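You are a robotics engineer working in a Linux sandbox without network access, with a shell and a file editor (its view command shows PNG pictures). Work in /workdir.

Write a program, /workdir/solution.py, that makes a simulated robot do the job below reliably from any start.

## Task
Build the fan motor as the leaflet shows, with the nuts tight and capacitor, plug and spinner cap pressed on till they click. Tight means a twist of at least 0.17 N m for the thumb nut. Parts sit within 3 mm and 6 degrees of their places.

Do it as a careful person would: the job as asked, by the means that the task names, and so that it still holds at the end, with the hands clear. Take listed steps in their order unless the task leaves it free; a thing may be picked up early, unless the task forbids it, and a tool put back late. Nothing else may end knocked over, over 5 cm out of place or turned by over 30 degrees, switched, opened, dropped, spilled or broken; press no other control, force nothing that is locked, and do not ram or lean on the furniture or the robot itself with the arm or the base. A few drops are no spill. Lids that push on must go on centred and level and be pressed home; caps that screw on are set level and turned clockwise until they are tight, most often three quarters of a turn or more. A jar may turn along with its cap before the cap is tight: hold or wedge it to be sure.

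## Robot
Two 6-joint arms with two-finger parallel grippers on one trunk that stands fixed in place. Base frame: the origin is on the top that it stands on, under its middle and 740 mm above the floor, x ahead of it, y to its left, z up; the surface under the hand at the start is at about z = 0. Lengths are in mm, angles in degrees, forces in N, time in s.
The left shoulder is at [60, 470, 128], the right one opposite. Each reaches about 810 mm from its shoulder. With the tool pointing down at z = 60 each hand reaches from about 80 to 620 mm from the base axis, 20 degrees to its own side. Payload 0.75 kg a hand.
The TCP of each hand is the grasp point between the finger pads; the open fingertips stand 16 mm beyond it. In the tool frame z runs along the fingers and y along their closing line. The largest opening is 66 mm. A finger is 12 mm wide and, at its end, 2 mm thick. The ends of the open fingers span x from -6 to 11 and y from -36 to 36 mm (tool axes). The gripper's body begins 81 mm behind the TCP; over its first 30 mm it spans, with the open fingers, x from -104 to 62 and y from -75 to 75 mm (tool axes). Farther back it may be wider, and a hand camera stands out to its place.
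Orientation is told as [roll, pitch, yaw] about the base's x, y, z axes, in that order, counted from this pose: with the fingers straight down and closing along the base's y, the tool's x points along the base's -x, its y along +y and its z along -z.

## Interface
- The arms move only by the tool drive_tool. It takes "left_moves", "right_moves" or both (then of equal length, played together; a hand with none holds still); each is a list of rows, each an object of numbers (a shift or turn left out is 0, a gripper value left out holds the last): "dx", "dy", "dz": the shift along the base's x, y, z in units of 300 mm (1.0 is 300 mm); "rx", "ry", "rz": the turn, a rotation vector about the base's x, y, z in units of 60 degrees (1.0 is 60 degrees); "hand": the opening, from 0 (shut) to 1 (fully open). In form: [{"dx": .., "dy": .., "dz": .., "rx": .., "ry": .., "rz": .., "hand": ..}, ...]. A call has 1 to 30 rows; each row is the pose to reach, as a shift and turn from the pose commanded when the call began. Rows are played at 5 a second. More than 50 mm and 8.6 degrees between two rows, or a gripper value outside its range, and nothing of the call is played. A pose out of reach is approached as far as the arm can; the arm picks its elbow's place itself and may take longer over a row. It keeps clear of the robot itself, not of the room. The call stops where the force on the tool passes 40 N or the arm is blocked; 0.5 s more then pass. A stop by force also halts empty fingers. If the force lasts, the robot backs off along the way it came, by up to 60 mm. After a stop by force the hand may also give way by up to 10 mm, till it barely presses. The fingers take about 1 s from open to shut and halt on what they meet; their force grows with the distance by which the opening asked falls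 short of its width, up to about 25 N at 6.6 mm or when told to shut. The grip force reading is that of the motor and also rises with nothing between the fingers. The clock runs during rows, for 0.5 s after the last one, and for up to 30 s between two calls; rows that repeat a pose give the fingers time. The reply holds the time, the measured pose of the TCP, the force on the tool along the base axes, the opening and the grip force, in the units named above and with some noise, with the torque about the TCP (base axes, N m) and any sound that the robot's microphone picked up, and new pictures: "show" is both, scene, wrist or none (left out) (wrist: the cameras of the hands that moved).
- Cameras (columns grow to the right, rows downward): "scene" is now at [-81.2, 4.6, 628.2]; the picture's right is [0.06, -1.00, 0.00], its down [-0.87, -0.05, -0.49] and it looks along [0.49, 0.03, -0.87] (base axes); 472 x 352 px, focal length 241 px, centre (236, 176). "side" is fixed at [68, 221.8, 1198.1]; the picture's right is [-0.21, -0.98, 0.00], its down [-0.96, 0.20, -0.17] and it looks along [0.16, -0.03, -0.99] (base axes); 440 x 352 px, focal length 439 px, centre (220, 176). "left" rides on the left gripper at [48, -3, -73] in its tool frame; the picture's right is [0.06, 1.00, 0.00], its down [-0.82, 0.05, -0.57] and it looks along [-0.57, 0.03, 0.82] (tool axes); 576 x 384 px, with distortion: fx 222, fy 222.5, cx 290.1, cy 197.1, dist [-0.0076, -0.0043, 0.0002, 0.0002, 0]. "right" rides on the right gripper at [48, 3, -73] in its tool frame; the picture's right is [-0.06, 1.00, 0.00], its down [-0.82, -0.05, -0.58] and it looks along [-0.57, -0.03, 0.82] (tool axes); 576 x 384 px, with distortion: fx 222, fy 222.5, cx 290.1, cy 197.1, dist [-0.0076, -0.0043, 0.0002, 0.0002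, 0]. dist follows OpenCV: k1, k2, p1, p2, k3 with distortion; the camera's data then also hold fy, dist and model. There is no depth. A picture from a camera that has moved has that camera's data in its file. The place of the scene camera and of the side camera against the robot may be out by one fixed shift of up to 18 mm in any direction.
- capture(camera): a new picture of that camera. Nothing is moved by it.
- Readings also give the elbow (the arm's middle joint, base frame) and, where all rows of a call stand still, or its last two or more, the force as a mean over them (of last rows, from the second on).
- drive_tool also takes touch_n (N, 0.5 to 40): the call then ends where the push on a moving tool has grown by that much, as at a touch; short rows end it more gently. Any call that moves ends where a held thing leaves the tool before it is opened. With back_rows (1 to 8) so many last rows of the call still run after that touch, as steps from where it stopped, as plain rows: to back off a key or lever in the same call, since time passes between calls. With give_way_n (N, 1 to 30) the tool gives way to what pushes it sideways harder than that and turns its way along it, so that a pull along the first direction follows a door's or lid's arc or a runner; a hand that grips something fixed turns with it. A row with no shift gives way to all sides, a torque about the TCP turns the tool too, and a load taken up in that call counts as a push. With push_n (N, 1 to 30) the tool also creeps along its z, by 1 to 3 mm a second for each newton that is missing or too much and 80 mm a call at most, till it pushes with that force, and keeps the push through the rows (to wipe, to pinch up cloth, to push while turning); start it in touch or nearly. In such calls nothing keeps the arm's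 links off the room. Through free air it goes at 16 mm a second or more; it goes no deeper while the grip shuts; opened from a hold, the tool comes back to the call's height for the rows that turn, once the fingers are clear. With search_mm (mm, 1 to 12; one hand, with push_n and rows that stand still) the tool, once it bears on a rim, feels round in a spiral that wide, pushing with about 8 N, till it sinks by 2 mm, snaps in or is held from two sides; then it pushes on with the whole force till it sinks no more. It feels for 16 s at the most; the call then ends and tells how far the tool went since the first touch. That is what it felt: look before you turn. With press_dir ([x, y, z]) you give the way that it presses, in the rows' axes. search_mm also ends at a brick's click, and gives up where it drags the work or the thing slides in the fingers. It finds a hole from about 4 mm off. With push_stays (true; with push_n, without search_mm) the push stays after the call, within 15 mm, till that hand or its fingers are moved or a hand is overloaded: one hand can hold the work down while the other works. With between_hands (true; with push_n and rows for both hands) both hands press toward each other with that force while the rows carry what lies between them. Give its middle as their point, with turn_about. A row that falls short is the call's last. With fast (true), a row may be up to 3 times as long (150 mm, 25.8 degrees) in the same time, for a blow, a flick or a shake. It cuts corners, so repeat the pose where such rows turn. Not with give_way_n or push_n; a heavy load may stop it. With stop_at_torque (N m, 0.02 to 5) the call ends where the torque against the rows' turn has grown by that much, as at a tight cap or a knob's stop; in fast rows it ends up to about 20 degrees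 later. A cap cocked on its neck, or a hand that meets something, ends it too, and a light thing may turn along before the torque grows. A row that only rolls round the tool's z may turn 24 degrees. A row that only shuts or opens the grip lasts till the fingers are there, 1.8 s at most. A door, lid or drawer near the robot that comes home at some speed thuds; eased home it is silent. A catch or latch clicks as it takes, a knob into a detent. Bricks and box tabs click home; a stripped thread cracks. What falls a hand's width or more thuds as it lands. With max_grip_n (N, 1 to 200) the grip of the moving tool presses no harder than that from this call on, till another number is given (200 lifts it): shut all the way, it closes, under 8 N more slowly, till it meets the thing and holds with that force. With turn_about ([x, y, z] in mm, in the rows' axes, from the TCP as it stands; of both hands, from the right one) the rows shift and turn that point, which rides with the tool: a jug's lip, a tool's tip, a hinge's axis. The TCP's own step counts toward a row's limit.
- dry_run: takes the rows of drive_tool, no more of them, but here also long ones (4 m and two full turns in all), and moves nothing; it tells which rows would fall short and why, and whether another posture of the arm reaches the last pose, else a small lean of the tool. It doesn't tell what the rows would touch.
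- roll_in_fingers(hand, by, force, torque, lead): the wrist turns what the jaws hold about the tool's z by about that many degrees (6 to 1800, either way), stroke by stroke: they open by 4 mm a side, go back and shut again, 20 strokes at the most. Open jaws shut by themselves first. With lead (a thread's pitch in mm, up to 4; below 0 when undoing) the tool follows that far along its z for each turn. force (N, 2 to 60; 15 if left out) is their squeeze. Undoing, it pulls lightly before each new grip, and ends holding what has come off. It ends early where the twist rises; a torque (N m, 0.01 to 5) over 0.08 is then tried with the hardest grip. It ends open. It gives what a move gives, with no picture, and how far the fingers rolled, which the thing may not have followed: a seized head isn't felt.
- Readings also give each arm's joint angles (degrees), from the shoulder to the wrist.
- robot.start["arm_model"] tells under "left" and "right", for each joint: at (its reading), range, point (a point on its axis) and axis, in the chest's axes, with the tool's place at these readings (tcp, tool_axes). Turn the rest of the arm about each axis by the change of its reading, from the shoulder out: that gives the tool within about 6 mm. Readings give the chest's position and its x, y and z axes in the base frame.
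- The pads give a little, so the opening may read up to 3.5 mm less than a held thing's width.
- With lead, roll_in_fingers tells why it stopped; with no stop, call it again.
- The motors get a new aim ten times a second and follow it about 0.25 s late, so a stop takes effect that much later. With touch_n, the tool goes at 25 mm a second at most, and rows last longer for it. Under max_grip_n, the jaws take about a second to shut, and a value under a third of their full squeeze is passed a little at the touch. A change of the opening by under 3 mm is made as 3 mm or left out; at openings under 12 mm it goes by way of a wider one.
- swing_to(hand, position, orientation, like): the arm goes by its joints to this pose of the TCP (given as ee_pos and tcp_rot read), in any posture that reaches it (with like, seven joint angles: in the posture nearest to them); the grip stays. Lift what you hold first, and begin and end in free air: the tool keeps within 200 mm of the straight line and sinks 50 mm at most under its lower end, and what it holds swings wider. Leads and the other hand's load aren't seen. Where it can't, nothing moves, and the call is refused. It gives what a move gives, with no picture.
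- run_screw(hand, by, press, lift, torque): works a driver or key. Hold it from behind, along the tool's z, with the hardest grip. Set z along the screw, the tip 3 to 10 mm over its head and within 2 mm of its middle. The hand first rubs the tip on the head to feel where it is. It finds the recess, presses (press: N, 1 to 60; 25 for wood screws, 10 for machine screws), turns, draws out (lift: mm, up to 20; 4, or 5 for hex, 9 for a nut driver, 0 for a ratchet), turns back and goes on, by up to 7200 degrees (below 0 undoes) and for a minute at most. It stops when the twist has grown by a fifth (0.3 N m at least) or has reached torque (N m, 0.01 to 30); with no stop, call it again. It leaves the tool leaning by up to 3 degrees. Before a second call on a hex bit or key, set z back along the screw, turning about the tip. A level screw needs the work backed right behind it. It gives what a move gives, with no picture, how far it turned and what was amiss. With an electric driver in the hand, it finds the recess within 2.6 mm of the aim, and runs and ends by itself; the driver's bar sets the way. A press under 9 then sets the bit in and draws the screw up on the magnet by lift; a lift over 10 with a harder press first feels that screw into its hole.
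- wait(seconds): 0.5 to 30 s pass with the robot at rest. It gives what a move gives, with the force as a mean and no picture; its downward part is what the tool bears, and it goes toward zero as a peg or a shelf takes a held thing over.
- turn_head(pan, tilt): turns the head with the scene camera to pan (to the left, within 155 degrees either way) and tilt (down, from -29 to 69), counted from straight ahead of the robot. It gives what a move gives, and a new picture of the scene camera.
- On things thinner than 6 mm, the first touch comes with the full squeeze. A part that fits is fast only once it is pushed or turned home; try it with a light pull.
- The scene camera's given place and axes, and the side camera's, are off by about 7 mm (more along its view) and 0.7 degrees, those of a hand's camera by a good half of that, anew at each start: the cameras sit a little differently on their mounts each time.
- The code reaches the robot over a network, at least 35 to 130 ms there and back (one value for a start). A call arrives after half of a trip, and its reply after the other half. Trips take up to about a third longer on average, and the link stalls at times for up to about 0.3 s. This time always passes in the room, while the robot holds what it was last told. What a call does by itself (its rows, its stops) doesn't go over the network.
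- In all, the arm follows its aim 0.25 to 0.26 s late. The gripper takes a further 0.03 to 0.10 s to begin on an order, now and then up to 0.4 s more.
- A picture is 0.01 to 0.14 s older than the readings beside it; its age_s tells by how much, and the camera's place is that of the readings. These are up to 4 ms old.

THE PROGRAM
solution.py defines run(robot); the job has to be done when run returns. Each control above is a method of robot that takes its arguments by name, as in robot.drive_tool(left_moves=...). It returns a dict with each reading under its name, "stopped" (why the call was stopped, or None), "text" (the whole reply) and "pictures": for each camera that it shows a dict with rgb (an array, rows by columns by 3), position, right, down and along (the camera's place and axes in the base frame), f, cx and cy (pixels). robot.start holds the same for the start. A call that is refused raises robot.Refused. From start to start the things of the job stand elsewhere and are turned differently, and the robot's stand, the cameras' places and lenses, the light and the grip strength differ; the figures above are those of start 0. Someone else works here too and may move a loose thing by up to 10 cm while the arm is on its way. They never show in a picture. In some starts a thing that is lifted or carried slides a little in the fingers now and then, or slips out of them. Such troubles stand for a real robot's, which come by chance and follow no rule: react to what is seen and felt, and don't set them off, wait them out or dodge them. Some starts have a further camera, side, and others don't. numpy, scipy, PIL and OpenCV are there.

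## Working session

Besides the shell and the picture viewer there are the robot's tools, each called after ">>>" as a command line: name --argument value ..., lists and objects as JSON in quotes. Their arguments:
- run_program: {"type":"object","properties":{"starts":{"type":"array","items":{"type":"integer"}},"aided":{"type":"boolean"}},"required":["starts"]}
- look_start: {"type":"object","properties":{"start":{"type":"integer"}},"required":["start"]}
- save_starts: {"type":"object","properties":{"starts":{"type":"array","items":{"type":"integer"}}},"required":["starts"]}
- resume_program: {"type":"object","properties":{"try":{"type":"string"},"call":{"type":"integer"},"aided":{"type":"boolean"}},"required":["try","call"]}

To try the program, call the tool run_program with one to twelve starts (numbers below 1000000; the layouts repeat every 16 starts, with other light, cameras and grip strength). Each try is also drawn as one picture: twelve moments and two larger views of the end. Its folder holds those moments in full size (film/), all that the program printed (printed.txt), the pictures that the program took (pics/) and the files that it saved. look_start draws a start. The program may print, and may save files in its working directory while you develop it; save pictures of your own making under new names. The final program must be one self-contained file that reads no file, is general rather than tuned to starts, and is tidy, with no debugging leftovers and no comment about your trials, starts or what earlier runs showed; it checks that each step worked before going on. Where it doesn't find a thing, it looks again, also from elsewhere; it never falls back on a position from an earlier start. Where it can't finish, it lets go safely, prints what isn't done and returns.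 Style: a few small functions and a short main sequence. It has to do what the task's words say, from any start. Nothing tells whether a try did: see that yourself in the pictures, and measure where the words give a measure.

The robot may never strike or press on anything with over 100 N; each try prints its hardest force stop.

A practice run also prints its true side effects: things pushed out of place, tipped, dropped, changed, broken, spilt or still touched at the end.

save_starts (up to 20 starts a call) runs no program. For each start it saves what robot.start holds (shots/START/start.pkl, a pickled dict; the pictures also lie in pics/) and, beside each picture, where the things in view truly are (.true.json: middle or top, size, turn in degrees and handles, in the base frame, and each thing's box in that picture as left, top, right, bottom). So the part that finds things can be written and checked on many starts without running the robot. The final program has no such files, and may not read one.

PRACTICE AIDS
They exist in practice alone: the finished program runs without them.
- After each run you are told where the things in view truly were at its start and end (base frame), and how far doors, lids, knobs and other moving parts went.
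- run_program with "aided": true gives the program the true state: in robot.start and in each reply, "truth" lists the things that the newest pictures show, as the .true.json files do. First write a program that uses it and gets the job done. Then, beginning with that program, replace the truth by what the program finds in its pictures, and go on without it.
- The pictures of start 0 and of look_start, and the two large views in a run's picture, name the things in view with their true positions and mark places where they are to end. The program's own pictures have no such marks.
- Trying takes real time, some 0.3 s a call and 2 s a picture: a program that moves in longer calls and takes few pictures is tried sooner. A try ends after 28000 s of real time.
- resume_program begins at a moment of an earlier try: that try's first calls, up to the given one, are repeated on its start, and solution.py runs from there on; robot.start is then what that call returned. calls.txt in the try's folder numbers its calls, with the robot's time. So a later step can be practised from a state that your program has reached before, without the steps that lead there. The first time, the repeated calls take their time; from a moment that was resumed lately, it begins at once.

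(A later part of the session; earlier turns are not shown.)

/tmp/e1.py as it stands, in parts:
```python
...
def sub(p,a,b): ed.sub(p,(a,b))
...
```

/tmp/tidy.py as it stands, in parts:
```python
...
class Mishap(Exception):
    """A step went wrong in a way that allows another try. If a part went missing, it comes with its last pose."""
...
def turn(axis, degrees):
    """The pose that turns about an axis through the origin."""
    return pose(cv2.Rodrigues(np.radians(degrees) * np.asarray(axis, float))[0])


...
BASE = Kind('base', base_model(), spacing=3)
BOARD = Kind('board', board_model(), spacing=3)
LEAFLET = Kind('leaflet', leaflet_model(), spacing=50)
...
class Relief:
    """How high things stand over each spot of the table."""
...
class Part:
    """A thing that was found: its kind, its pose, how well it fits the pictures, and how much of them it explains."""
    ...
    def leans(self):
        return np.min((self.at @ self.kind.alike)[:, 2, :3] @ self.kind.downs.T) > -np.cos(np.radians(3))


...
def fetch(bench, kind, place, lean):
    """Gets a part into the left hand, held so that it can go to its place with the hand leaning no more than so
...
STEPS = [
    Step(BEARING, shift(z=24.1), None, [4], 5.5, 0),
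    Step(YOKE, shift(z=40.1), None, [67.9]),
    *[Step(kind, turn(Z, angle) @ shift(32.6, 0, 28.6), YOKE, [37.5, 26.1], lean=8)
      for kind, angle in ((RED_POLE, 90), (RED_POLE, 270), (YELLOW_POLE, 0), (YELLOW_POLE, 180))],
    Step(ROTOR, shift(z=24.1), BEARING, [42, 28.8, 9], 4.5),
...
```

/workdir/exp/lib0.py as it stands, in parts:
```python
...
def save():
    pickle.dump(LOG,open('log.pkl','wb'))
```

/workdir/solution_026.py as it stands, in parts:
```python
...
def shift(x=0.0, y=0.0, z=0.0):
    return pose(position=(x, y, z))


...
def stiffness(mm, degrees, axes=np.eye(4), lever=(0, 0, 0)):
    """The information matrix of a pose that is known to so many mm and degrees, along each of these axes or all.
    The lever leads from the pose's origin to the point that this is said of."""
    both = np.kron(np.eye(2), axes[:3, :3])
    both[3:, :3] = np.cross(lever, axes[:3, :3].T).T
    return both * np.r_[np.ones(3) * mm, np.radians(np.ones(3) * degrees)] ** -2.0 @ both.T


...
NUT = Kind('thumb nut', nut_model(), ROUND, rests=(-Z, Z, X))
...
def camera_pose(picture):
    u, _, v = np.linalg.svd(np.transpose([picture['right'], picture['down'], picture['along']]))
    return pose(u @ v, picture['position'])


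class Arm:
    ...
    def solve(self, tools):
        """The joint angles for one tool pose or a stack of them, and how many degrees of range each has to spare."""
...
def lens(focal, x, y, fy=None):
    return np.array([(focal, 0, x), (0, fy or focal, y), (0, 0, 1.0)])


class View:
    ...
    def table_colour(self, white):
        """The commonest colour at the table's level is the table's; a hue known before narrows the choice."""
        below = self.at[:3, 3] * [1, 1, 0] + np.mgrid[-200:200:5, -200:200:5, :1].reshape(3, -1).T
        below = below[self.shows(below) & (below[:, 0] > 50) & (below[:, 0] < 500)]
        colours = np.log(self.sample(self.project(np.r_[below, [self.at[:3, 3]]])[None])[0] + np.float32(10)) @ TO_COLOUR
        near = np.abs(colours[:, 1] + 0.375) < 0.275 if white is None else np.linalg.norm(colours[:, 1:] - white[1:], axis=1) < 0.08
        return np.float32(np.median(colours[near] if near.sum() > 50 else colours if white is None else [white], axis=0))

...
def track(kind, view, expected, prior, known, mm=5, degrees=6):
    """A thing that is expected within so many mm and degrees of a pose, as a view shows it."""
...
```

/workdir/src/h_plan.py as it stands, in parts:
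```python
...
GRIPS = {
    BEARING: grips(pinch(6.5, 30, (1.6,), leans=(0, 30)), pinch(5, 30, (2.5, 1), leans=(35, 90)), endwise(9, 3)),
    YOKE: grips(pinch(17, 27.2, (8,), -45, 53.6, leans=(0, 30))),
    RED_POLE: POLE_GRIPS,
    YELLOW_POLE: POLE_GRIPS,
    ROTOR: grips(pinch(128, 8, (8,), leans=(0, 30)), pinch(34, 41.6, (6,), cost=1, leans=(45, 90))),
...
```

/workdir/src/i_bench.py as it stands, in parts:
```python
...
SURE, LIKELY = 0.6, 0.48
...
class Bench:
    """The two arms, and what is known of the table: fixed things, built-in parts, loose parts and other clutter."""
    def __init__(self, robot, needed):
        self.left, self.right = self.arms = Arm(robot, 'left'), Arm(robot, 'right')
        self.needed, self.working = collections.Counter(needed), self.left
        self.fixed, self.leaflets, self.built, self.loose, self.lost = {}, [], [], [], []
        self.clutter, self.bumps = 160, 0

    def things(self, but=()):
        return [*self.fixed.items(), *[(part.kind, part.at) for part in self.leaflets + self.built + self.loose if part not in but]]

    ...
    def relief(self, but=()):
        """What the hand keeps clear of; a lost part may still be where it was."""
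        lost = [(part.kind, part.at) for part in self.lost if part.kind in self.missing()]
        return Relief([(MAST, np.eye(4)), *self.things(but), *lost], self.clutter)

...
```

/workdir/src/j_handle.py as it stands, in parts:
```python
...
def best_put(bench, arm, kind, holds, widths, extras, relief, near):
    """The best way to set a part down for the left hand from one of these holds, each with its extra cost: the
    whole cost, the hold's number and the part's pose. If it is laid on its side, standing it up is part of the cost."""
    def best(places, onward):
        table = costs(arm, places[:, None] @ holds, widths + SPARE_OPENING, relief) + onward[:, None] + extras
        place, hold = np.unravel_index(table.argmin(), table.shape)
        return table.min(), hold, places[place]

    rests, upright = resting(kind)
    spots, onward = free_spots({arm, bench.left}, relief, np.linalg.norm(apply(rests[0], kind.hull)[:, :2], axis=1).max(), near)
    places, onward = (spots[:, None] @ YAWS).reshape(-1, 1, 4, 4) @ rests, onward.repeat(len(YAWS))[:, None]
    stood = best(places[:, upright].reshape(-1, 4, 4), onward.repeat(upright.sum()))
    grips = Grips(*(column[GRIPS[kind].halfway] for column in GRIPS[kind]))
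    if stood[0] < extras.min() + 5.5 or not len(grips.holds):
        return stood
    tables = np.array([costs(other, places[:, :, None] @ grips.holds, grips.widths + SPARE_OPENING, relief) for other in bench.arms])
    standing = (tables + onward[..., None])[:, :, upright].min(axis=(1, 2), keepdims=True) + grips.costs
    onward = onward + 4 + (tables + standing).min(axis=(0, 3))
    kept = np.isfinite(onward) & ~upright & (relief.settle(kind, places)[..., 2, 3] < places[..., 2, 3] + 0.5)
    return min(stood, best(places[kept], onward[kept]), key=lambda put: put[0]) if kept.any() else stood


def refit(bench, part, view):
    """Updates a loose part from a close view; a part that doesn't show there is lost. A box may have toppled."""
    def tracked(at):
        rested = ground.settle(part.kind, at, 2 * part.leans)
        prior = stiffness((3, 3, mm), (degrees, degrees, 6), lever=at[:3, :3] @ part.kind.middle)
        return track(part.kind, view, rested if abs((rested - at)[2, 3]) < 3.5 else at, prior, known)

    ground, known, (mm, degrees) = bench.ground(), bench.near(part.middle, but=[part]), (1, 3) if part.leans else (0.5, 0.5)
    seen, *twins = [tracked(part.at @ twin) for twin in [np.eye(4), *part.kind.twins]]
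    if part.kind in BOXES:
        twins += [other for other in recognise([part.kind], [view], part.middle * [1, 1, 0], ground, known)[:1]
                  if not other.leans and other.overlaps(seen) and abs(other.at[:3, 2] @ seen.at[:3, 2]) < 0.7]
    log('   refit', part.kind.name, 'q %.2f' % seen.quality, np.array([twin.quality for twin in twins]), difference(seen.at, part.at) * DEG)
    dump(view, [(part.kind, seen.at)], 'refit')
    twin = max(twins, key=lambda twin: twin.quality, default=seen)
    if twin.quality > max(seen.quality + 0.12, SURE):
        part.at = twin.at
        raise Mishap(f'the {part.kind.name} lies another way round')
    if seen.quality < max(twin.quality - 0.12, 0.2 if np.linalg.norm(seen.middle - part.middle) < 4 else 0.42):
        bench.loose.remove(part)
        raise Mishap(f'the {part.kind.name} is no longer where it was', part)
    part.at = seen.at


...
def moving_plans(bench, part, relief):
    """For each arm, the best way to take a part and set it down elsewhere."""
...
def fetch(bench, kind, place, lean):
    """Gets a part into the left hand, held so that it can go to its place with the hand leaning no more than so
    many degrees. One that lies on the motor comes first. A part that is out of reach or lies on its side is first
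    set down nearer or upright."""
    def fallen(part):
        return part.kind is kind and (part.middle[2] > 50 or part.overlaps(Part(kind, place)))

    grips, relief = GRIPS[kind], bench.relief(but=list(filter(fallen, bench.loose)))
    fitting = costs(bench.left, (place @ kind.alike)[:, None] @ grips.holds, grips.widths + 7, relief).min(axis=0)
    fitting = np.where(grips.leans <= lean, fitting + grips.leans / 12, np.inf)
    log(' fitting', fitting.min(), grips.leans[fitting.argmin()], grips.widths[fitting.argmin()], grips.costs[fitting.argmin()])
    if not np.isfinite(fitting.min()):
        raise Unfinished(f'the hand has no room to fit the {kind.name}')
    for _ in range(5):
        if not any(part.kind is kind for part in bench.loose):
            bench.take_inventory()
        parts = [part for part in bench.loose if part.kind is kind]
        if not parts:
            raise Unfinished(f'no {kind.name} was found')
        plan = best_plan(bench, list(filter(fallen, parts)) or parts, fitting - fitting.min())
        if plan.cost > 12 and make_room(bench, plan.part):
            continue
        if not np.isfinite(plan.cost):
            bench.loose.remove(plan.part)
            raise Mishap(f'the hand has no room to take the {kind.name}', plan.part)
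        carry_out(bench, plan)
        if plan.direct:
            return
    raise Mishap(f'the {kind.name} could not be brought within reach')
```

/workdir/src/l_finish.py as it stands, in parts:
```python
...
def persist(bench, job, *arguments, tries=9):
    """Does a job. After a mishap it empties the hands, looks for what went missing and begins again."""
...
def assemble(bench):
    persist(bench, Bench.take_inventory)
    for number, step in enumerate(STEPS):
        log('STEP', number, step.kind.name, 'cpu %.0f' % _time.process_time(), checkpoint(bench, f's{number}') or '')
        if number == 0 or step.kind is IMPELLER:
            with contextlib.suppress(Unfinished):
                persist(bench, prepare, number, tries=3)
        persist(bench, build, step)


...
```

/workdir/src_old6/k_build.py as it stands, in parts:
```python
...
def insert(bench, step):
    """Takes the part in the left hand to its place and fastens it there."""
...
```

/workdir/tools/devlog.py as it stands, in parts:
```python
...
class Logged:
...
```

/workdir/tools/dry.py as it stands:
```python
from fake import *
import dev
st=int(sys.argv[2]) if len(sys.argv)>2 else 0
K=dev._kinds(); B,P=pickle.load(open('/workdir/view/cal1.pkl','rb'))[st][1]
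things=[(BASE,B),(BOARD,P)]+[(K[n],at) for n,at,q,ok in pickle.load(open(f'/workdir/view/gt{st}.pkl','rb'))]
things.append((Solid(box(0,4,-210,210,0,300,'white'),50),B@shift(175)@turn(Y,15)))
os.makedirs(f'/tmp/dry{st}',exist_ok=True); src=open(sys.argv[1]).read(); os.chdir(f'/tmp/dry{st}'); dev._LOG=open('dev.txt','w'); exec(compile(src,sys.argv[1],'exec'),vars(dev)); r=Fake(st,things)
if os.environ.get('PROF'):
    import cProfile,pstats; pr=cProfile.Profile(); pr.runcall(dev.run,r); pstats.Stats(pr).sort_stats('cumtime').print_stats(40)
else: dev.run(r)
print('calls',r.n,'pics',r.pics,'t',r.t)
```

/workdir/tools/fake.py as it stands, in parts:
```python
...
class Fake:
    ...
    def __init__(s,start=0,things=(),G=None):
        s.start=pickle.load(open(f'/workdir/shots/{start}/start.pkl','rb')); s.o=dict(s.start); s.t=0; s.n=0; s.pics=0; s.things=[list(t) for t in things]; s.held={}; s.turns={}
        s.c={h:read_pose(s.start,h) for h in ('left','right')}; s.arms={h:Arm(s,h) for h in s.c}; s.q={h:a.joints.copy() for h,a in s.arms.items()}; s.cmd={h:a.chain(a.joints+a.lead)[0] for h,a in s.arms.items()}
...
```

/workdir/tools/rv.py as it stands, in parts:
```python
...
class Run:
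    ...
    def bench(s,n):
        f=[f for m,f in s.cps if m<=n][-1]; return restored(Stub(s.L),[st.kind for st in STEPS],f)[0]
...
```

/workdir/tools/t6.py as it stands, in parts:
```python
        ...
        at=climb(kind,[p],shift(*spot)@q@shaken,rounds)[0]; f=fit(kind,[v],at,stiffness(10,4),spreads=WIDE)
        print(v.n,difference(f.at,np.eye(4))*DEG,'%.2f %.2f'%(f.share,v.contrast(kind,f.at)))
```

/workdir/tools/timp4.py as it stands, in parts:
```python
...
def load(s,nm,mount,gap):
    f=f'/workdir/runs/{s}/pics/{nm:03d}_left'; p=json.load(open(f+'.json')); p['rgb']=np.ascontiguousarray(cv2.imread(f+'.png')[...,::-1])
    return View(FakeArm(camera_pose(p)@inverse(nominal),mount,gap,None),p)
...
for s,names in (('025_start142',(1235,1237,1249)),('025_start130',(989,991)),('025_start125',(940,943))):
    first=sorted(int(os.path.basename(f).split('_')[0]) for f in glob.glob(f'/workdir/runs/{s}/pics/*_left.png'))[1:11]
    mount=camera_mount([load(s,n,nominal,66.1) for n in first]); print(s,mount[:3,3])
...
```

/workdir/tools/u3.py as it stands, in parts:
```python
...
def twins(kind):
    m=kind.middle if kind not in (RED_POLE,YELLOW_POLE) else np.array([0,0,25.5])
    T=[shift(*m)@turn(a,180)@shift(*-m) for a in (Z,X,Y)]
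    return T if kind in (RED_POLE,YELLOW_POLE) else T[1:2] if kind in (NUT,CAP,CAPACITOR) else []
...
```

```bash
cd /workdir; cat > /tmp/tw.py <<'E'
import sys,json,glob,os; sys.path.insert(0,'/workdir')
import numpy as np, cv2
from multiprocessing import Pool
import solution_026 as S
from solution_026 import *
from PIL import Image
class V(View):
    def __init__(self,f):
        p=json.load(open(f[:-4]+'.json')); rgb=np.array(Image.open(f).convert('RGB'))
        self.lens=lens(p['f'],p['cx'],p['cy'],p.get('fy')); self.arm=None
        self.image=cv2.GaussianBlur(cv2.undistort(rgb,self.lens,np.float64(p['dist'])),(0,0),0.5)
        self.at=camera_pose(p); self.free=np.uint8(self.image.max(axis=2)>0); self.free[175:,:]=0
        self.free[:]=1; self.free[140:,:250]=0; self.free[140:,330:]=0
        self.table=self.table_colour(None)
def blob(f):
    p=json.load(open(f[:-4]+'.json'))
    if p['position'][2]>150: return
    im=cv2.imread(f); h=cv2.cvtColor(im[105:185,250:335],cv2.COLOR_BGR2HSV)
    m=np.uint8((h[...,0]>14)&(h[...,0]<32)&(h[...,1]>175)&(h[...,2]>50))
    n,l,st,c=cv2.connectedComponentsWithStats(cv2.morphologyEx(m,cv2.MORPH_CLOSE,np.ones((7,7),np.uint8)))
    if n<2: return
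    i=1+st[1:,4].argmax()
    if 33<=st[i,2]<=44 and 33<=st[i,3]<=46: return c[i]+[250,105],st[i,2]
def job(f):
    b=blob(f)
    if not b: return
    v=V(f); ray=v.at[:3,:3]@np.linalg.solve(v.lens,np.r_[b[0],1]); 
    out=[]
    for twin in (np.eye(4),NUT.twins[0]):
        best=None
        for d in (222*23/b[1]+3,):
            mid=v.at[:3,3]+ray*d
            at=shift(*mid-NUT.middle)@twin
            part=track(NUT,v,at,stiffness((3,3,3),(2,2,6),lever=at[:3,:3]@NUT.middle),[])
            out.append(part)
    return f,b,[(p.quality,p.evidence) for p in out],v.image[int(b[0][1])-28:int(b[0][1])+28,int(b[0][0])-28:int(b[0][0])+28]
fs=[f for d in sorted(glob.glob('runs/026_start*')) for f in sorted(glob.glob(d+'/pics/*_left.png')) if 480<int(os.path.basename(f).split('_')[0])<1100]
with Pool(os.cpu_count()) as P: R=[r for r in P.map(job,fs,4) if r]
W=np.zeros((140*((len(R)+11)//12),112*12,3),np.uint8)
for i,(f,b,q,im) in enumerate(R):
    y,x=140*(i//12),112*(i%12); W[y:y+112,x:x+112]=cv2.resize(im,(112,112))
    cv2.putText(W,f[14:17]+' '+os.path.basename(f)[:3],(x,y+10),0,0.4,(255,255,255))
    cv2.putText(W,'%.2f %.2f'%(q[0][0],q[1][0]),(x,y+123),0,0.4,(255,255,255)); cv2.putText(W,'%.0f %.0f'%(q[0][1],q[1][1]),(x,y+136),0,0.4,(255,255,255))
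Image.fromarray(W).save('view/tw.png'); print(len(R))
E
nproc; time OMP_NUM_THREADS=1 timeout 100 python3 /tmp/tw.py
```

```text
2
28
real	0m6.400s
user	0m9.832s
sys	0m0.584s
```

View /workdir/view/tw.png

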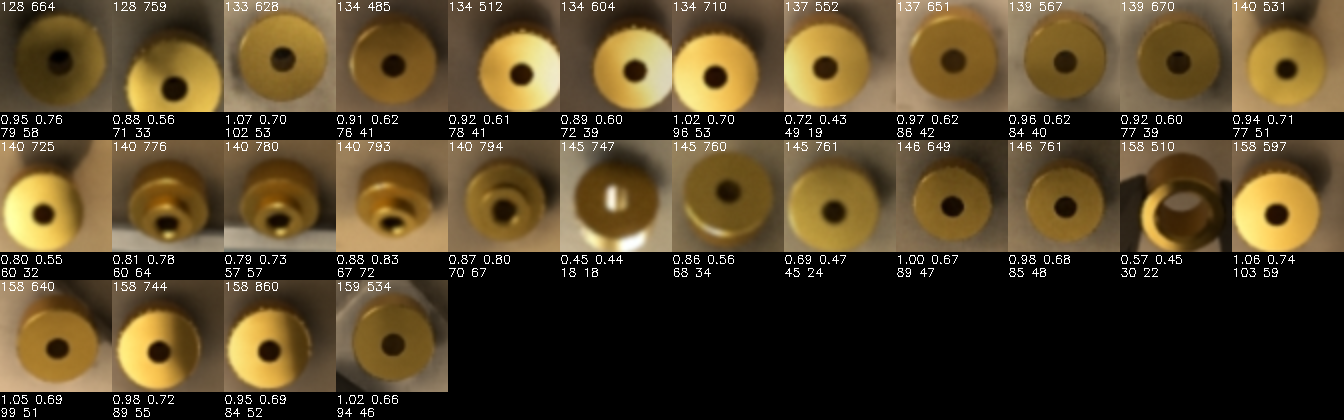

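```bash
cd /workdir; cat > /tmp/lf.py <<'E'
import sys,json; sys.path.insert(0,'/workdir')
from solution_026 import *
from PIL import Image
def ground(n,px,z=0):
    p=json.load(open(f'runs/026_start158/pics/{n}_left.json')); at=camera_pose(p); K=lens(p['f'],p['cx'],p['cy'],p.get('fy'))
    r=at[:3,:3]@np.linalg.solve(K,np.r_[px,1]); return (at[:3,3]+r*(z-at[2,3])/r[2]).round()
print('nut',ground(631,(178,65),11),'edge',ground(631,(170,10)),ground(631,(163,100)),ground(631,(150,158)))
print('nut',ground(649,(395,128),11),'edge',ground(649,(513,28)),ground(649,(430,108)))
E
python3 /tmp/lf.py; python3 - <<'E'
from PIL import Image
import glob,os
fs=sorted(glob.glob('/workdir/runs/026_start158/pics/*_left.png'),key=lambda f:int(os.path.basename(f).split('_')[0]))[-4:]
W=Image.new('RGB',(1152,768))
for i,f in enumerate(fs): W.paste(Image.open(f),(576*(i%2),384*(i//2)))
W.save('/workdir/view/l.png'); print(fs)
E
```

```text
nut [520. 145.  11.] edge [537. 112.   0.] [533. 187.   0.] [538. 263.   0.]
nut [523. 145.  11.] edge [545. 249.   0.] [544. 176.   0.]
['/workdir/runs/026_start158/pics/984_left.png', '/workdir/runs/026_start158/pics/986_left.png', '/workdir/runs/026_start158/pics/988_left.png', '/workdir/runs/026_start158/pics/989_left.png']
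```

View /workdir/view/l.png

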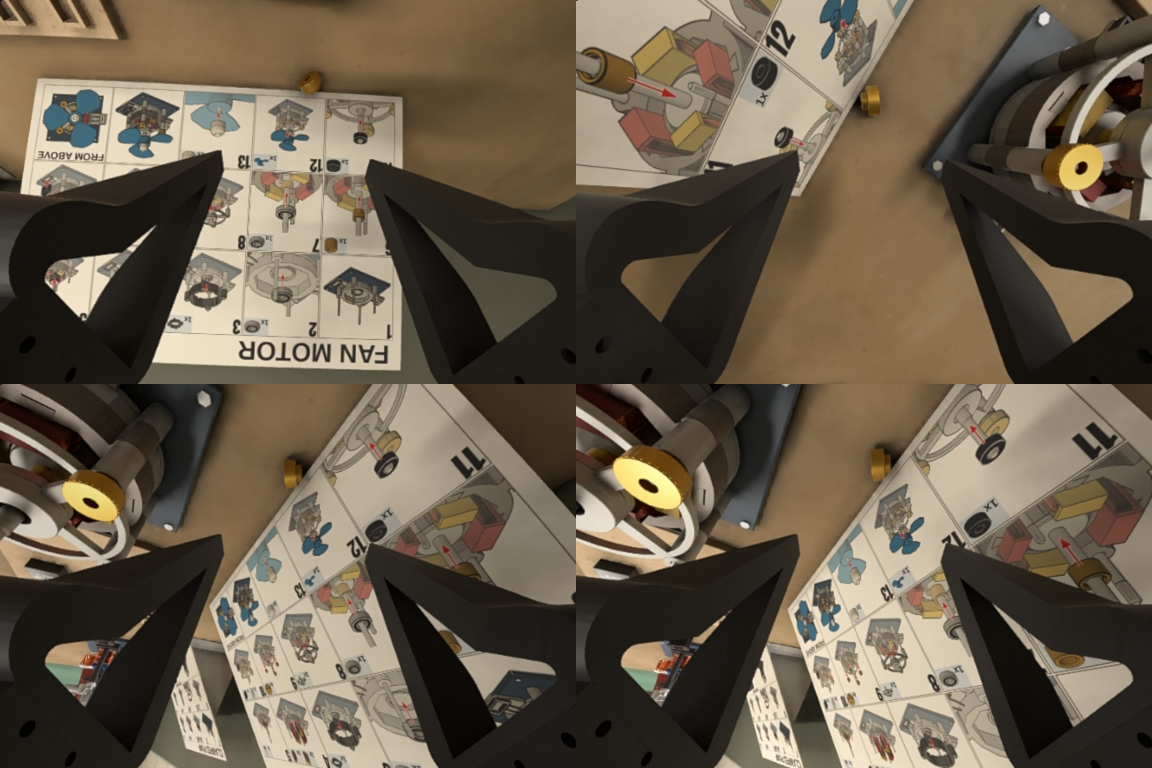

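```bash
cd /workdir; cat > /tmp/edit.py <<'E'
import sys; sys.path.insert(0,'tools'); import ed
ed.sub('src/i_bench.py',
 ("self.clutter, self.bumps = 160, 0","self.clutter, self.bumps, self.leeway = 160, 0, 0"),
 ('''        """What the hand keeps clear of; a lost part may still be where it was."""
''','''        """What the hand keeps clear of; a lost part may still be where it was. The leeway lets it nearer the leaflets."""
        leaflets = [(part.kind, shift(x=self.leeway) @ part.at) for part in self.leaflets]
'''),
 ("*self.things(but), *lost], self.clutter)","*self.things([*but, *self.leaflets]), *leaflets, *lost], self.clutter)"))
ed.sub('src/j_handle.py',
 ('''a part that doesn't show there is lost. A box may have toppled."""''','''a part that doesn't show there is lost. A box may have toppled.
    A nut's boss hardly shows from above, so a nut that may have fallen must fit clearly better with the boss down."""'''),
 ("    if twin.quality > max(seen.quality + 0.12, SURE):\n","    tossed = part.kind is NUT and abs(seen.at[2, 2]) > 0.9 and any(lost.kind is NUT for lost in bench.lost)\n    if twin.quality > max(seen.quality + (-0.12 * seen.at[2, 2] if tossed else 0.12), SURE):\n"),
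 ("            bench.loose.remove(plan.part)\n            raise Mishap(f'the hand has no room to take","            bench.loose.remove(plan.part)\n            bench.leeway = min(bench.leeway + 6, 12)\n            raise Mishap(f'the hand has no room to take"))
ed.sub('src/l_finish.py',
 ("        persist(bench, build, step)\n","        persist(bench, build, step, tries=12)\n        bench.leeway = 0\n"))
ed.sub('src/h_plan.py',
 ('''If it is laid on its side, standing it up is part of the cost."""''','''If it is laid on its side, standing it up is part of the cost.
    Leaving it on its head is the last resort."""'''),
 ("    onward = onward + 4 + (tables + standing).min(axis=(0, 3))\n","    on_head = (places[0, :, 2, 2] < -0.9) & np.isinf(stood[0])\n    onward = onward + 4 + np.where(on_head, 14, (tables + standing).min(axis=(0, 3)))\n"))
E
python3 /tmp/edit.py && python3 tools/tidy.py /tmp/sol27.py; ls tools | tr '\n' ' '; cat > exp/dry10.py <<'E'
def run(robot):
    r = Logged(robot); bench = Bench(r, [s.kind for s in STEPS]); t = _time.process_time()
    B = robot.things[0][1]; bench.fixed = {BASE: B, BOARD: robot.things[1][1]}; bench.clutter = np.zeros_like(Relief([]).heights)
    for arm in bench.arms: arm.white = None
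    rest = robot.things[2:-1]
    for step in STEPS[:13]:
        th = next(x for x in rest if x[0] is step.kind); rest = [x for x in rest if x is not th]; th[1] = B @ step.place; bench.built.append(Part(step.kind, th[1]))
    th = next(x for x in rest if x[0] is NUT); print('base', B[:3, 3])
    bench.leaflets = [Part(LEAFLET, shift(525, 50))]
    others = [Part(k, at, 0.8, 100) for k, at in rest if at is not th[1]]
    for name, at in (('side', shift(517, 139, 11.5) @ turn(Z, 30) @ turn(Y, -90) @ shift(*-NUT.middle)), ('side-', shift(517, 139, 11.5) @ turn(Z, -30) @ turn(Y, -90) @ shift(*-NUT.middle)), ('head', shift(513, 150, 7.3) @ turn(X, 180) @ shift(*-NUT.middle)), ('free', shift(300, 330, 7.3) @ turn(X, 180) @ shift(*-NUT.middle))):
        for bench.leeway in (0, 6, 12):
            part = Part(NUT, at, 0.8, 100); bench.loose = others + [part]
            plans = list(moving_plans(bench, part, bench.relief(but=[part])))
            print(name, bench.leeway, [(p.arm.side, round(p.cost, 1), GRIPS[NUT].leans[p.grip]) for p in plans], 'cpu %.0f' % (_time.process_time() - t), flush=True)
            if name == 'free': break
E
grep -n "dev" tools/tidy.py tools/*.sh 2>/dev/null | head -5; head -20 tools/dev.py; timeout 70 python3 tools/dry.py exp/dry10.py 0
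```

```text
an1.py an2.py an3.py an4.py brief.py cal0.py cal1.py cal2.py cal3.py calls.py det1.py det2.py dev.py devlog.py dm.py dn.py dry.py ds.py ed.py f1.py f2.py f3.py f4.py f_arm.py f_base.py f_base2.py f_base3.py f_base4.py f_fing.py fake.py gt.py hb.py heard.py hs.py hs2.py ins.sh inv.py invall.sh ip.py jf.py jf2.py jf3.py jv.py kin.py logs.py lost.py m_base.py m_board.py m_board2.py m_board3.py m_fing.py m_parts.py m_pole.py mk.sh mont.py nutt.py nutyaw.py occ.py paint.py pecks.py pf.py ph.py pl.py plall.sh pv.py q1.py q2.py q3.py q4.py rp.py rv.py shots.py show.py sl.sh sv.py t1.py t118.py t118b.py t118c.py t2.py t3.py t4.py t5.py t6.py t7.py t8.py t9.py tcal.py tidy.py timp.py timp2.py timp3.py timp4.py tmot.py trims.py twins.py u1.py u10.py u11.py u12.py u13.py u2.py u3.py u4.py u5.py u6.py u7.py u8.py u9.py vis0.py tools/ins.sh:3:grep 'STEP\|TRIAL\|over rim\|dipped\|lowered\|sought\|wiggle\|RESULT\|spoil\|MISHAP\|UNFIN\|CRASH\|pressed\|rolled' /workdir/runs/$1/dev.txt | sed "s/  */ /g; s/\[ /[/g; s/head pan.*//; s/'stopped': None, //; s/the left tool went since the first touch/went/; s/stopped in row 2 (left hand): //g; s/; the commanded pose is now the measured one//g; s/it sank and bears again, or is held from two sides/SANK/g" | cut -c1-${2:-200}
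tools/mk.sh:3:cd /workdir; cat src/*.py tools/devlog.py $1 > solution.py
tools/sl.sh:3:sed -n "/STEP $2 /,/STEP $3 /p" /workdir/runs/$1/dev.txt | grep -v "${4:-trim off\|base share\|fitting\|STOP stopped in row 2\|  hold \|spot}" | sed 's/stopped in row [0-9]* (\(left\|right\) hand): //; s/; the commanded.*measured one//; s/; the comm.*//; s/  */ /g; s/\[ /[/g' | cut -c1-${5:-170}
import os; os.environ['OPENBLAS_NUM_THREADS']='1'
import sys,pickle,json,glob,time
sys.path.insert(0,'/workdir/tools')
OFFLINE=True
for f in sorted(glob.glob('/workdir/src/*.py')): exec(compile(open(f).read(),f,'exec'))
exec(compile(open('/workdir/tools/devlog.py').read(),'devlog.py','exec'))
from mont import mont
np.set_printoptions(precision=2,suppress=True,linewidth=200)
cv2.setNumThreads(1)
DEG=np.array([1,1,1,57.2958,57.2958,57.2958])
def draw(view,items,scale=2,crop=None,gain=1.3,colours=((0,255,0),(255,0,255),(0,255,255),(255,255,0)),others=(),centre=None,masked=True,labels=None):
    im=cv2.resize(cv2.convertScaleAbs(view.image[...,::-1],alpha=gain),None,fx=scale,fy=scale,interpolation=cv2.INTER_CUBIC); U=[]
    for k,(s,a) in enumerate(items):
        idx=view.outline(s,a,[o for j,o in enumerate(items) if j!=k]+list(others),masked)[0]; uv=(view.project(apply(a,s.points[idx]))+0.5)*scale-0.5; U.append(uv)
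        for u,v in uv: cv2.circle(im,(int(u*16),int(v*16)),int(4*scale**.7),colours[k%len(colours)],-1,cv2.LINE_AA,4)
    if crop:
        U=U[0]; c=(view.project(centre)*scale if centre is not None else (U.min(0)+U.max(0))/2 if len(U) else np.array([288,192])*scale); w=int(crop*scale)
        im=cv2.getRectSubPix(im,(w,w),(float(round(c[0]))+.5*(w%2==0),float(round(c[1]))+.5*(w%2==0)))
    im=np.ascontiguousarray(im[::-1,::-1])
    for (s,a),l in zip(items,labels or []):
base [319.5  128.49   0.  ]
side 0 [] cpu 0
side 6 [('left', np.float64(6.9), np.float64(37.5))] cpu 3
side 12 [('left', np.float64(6.3), np.float64(37.5))] cpu 6
side- 0 [] cpu 6
side- 6 [('left', np.float64(8.2), np.float64(52.5))] cpu 9
side- 12 [('left', np.float64(7.1), np.float64(52.5))] cpu 11
head 0 [('left', np.float64(34.1), np.float64(142.5))] cpu 14
head 6 [('left', np.float64(13.7), np.float64(135.0))] cpu 18
head 12 [('left', np.float64(12.6), np.float64(135.0))] cpu 21
free 0 [('left', np.float64(10.4), np.float64(142.5))] cpu 25
calls 0 pics 0 t 0
Traceback (most recent call last):
  File "/tmp/edit.py", line 16, in <module>
    ed.sub('src/h_plan.py',
    ~~~~~~^^^^^^^^^^^^^^^^^
     ('''If it is laid on its side, standing it up is part of the cost."""''','''If it is laid on its side, standing it up is part of the cost.
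     ^^^^^^^^^^^^^^^^^^^^^^^^^^^^^^^^^^^^^^^^^^^^^^^^^^^^^^^^^^^^^^^^^^^^^^^^^^^^^^^^^^^^^^^^^^^^^^^^^^^^^^^^^^^^^^^^^^^^^^^^^^^^^^^^^^^^^^^^^^
        Leaving it on its head is the last resort."""'''),
        ^^^^^^^^^^^^^^^^^^^^^^^^^^^^^^^^^^^^^^^^^^^^^^^^^^
     ("    onward = onward + 4 + (tables + standing).min(axis=(0, 3))\n","    on_head = (places[0, :, 2, 2] < -0.9) & np.isinf(stood[0])\n    onward = onward + 4 + np.where(on_head, 14, (tables + standing).min(axis=(0, 3)))\n"))
     ^^^^^^^^^^^^^^^^^^^^^^^^^^^^^^^^^^^^^^^^^^^^^^^^^^^^^^^^^^^^^^^^^^^^^^^^^^^^^^^^^^^^^^^^^^^^^^^^^^^^^^^^^^^^^^^^^^^^^^^^^^^^^^^^^^^^^^^^^^^^^^^^^^^^^^^^^^^^^^^^^^^^^^^^^^^^^^^^^^^^^^^^^^^^^^^^^^^^^^^^^^^^^^^^^^^^^^^^^^^^^^^
  File "/workdir/tools/ed.py", line 4, in sub
    assert s.count(a)==1,(p,a,s.count(a)); s=s.replace(a,b)
           ^^^^^^^^^^^^^
AssertionError: ('/workdir/src/h_plan.py', 'If it is laid on its side, standing it up is part of the cost."""', 0)
```

```bash
cd /workdir; python3 tools/tidy.py /tmp/sol27.py; diff solution_026.py /tmp/sol27.py; cat > exp/dry11.py <<'E'
def run(robot):
    r = Logged(robot); bench = Bench(r, [s.kind for s in STEPS]); t = _time.process_time()
    B = robot.things[0][1]; bench.fixed = {BASE: B, BOARD: robot.things[1][1]}; bench.clutter = np.zeros_like(Relief([]).heights)
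    for arm in bench.arms: arm.white = None
    rest = robot.things[2:-1]
    for step in STEPS[:13]:
        th = next(x for x in rest if x[0] is step.kind); rest = [x for x in rest if x is not th]; th[1] = B @ step.place; bench.built.append(Part(step.kind, th[1]))
    th = next(x for x in rest if x[0] is NUT); th[1] = shift(300, 330, 7.3) @ turn(X, 180) @ shift(*-NUT.middle)
    bench.leaflets = [Part(LEAFLET, shift(525, 50))]
    bench.loose = [Part(k, at if k is not NUT else shift(300, 330, 0), 0.8, 100) for k, at in rest]
    bench.lost = [Part(NUT, shift(300, 330, 0))]
    persist(bench, lambda bench: fetch(bench, NUT, B @ STEPS[13].place, 8), tries=4)
    print('true axis', th[1][:3, 2], 'held', bench.left.load and bench.left.load.kind.name, 'cpu %.0f' % (_time.process_time() - t))
E
(timeout 80 python3 tools/dry.py exp/dry11.py 0; grep -E "refit|MISHAP| plan |put" /tmp/dry0/dev.txt | cut -c1-150) & for d in runs/026_start* runs/025_start1[01]*; do echo $d $(stat -c %y $d/solution.py | cut -c12-19) $(ls -tr $d/pics | head -1 | xargs -I{} stat -c %y $d/pics/{} | cut -c12-19) $(ls -t $d/pics | head -1 | xargs -I{} stat -c %y $d/pics/{} | cut -c12-19) $(stat -c %y $d/film.png | cut -c12-19); done; wait
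```

```text
undefined set()
unused set()
2187 lines; longest 146 ; over 120: 70
1419c1419
<         self.clutter, self.bumps = 160, 0
---
>         self.clutter, self.bumps, self.leeway = 160, 0, 0
1429c1429,1430
<         """What the hand keeps clear of; a lost part may still be where it was."""
---
>         """What the hand keeps clear of; a lost part may still be where it was. The leeway lets it nearer the leaflets."""
>         leaflets = [(part.kind, shift(x=self.leeway) @ part.at) for part in self.leaflets]
1431c1432
<         return Relief([(MAST, np.eye(4)), *self.things(but), *lost], self.clutter)
---
>         return Relief([(MAST, np.eye(4)), *self.things([*but, *self.leaflets]), *leaflets, *lost], self.clutter)
1632c1633,1634
<     """Updates a loose part from a close view; a part that doesn't show there is lost. A box may have toppled."""
---
>     """Updates a loose part from a close view; a part that doesn't show there is lost. A box may have toppled.
>     A nut's boss hardly shows from above, so a nut that may have fallen must fit clearly better with the boss down."""
1644c1646,1647
<     if twin.quality > max(seen.quality + 0.12, SURE):
---
>     tossed = part.kind is NUT and abs(seen.at[2, 2]) > 0.9 and any(lost.kind is NUT for lost in bench.lost)
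>     if twin.quality > max(seen.quality + (-0.12 * seen.at[2, 2] if tossed else 0.12), SURE):
1818a1822
>             bench.leeway = min(bench.leeway + 6, 12)
2171c2175,2176
<         persist(bench, build, step)
---
>         persist(bench, build, step, tries=12)
>         bench.leeway = 0
runs/026_start128 22:48:33 00:00:00 00:00:00 00:00:00
runs/026_start133 22:48:00 00:00:00 00:00:00 00:00:00
runs/026_start134 22:48:57 00:00:00 00:00:00 00:00:00
runs/026_start135 22:48:34 00:00:00 00:00:00 00:00:00
runs/026_start137 22:48:33 00:00:00 00:00:00 00:00:00
runs/026_start139 22:49:08 00:00:00 00:00:00 00:00:00
runs/026_start140 22:49:07 00:00:00 00:00:00 00:00:00
runs/026_start141 22:48:01 00:00:00 00:00:00 00:00:00
runs/026_start145 22:48:01 00:00:00 00:00:00 00:00:00
runs/026_start146 22:48:25 00:00:00 00:00:00 00:00:00
runs/026_start158 22:47:58 00:00:00 00:00:00 00:00:00
runs/026_start159 22:49:04 00:00:00 00:00:00 00:00:00
runs/025_start116 21:27:30 00:00:00 00:00:00 00:00:00
runs/025_start117 21:28:16 00:00:00 00:00:00 00:00:00
runs/025_start118 21:27:52 00:00:00 00:00:00 00:00:00
Mishap: the thumb nut lies another way round.
Mishap: the thumb nut lies another way round.
Mishap: the thumb nut lies another way round.
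true axis [-0. -0.  1.] held thumb nut cpu 37
calls 56 pics 19 t 109.00000000000006
[0 0s]  plan thumb nut [300.  330.    7.3] direct left cost 0.2 lean 0 width 23 tool tilt 0
[2 6s]    refit thumb nut q 0.94 [1.05 1.02] [-0.85  0.42 -1.02  0.04 -0.01  0.85]
[2 6s] MISHAP the thumb nut lies another way round None
[2 6s]  plan thumb nut [299.98 330.01   7.35] move left cost 10.3 lean 142 width 23 tool tilt 38
[3 10s]    refit thumb nut q 1.07 [0.98 0.95] [-0.01  0.01 -0.03 -0.11 -0.13 -0.03]
[7 15s]   put thumb nut cost 6.5812627664134045 at [301.68 320.35  11.5 ] axis [0.87 0.5  0.  ]
[14 29s]    refit thumb nut q 0.99 [1.12 1.09] [-0.06 -0.02 -0.03  0.11 -0.16 -0.05]
[14 29s] MISHAP the thumb nut lies another way round None
[14 29s]  plan thumb nut [311.7  326.03  11.53] move left cost 4.6 lean 38 width 23 tool tilt 52
[15 31s]    refit thumb nut q 1.14 [0.99 1.02] [ 0.22  0.12 -0.02  0.04 -0.09 -0.08]
[19 37s]   put thumb nut cost 0.5434849059838712 at [302. 324.   0.] axis [-0.  0.  1.]
[26 51s]    refit thumb nut q 0.97 [1.02 1.05] [ 0.82 -0.54 -1.17 -0.17 -0.29  0.29]
[26 51s] MISHAP the thumb nut lies another way round None
[26 51s]  plan thumb nut [302.06 323.85   7.51] move left cost 10.2 lean 142 width 23 tool tilt 36
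[27 53s]    refit thumb nut q 1.08 [0.97 1.  ] [-0.09  0.    0.1  -0.39 -0.73  0.07]
[31 59s]   put thumb nut cost 6.559798482428761 at [320.32 321.65  11.5 ] axis [-0.87 -0.5   0.  ]
[38 74s]    refit thumb nut q 1.08 [1.11 1.16] [ 0.02 -0.04 -0.05 -0.04  0.08 -0.18]
[38 74s]  plan thumb nut [314.   318.13  11.46] move left cost 4.8 lean 52 width 23 tool tilt 37
[40 82s]    refit thumb nut q 1.15 [0.7  0.51] [ 0.12  0.1   0.06 -0.05  0.08  0.22]
[44 87s]   put thumb nut cost 1.0377117860427356 at [302. 312.   0.] axis [-0. -0.  1.]
[51 100s]    refit thumb nut q 1.21 [0.54 0.51] [-0.15 -0.08 -0.04  0.09 -0.06 -0.35]
[51 100s]  plan thumb nut [301.91 312.2    7.26] direct left cost 0.1 lean 0 width 23 tool tilt 0
[52 104s]    refit thumb nut q 1.26 [0.74 0.71] [ 0.24  0.15  0.04  0.03 -0.1  -0.38]
```

```bash
cd /workdir; sed -i 's/persist(bench, build, step, tries=12)/persist(bench, build, step)/' src/l_finish.py && python3 tools/tidy.py solution.py && cp solution.py solution_027.py && python3 -c "import solution" && diff solution_026.py solution.py | grep -c '^>'
```

```text
undefined set()
unused set()
2187 lines; longest 146 ; over 120: 70
10
```

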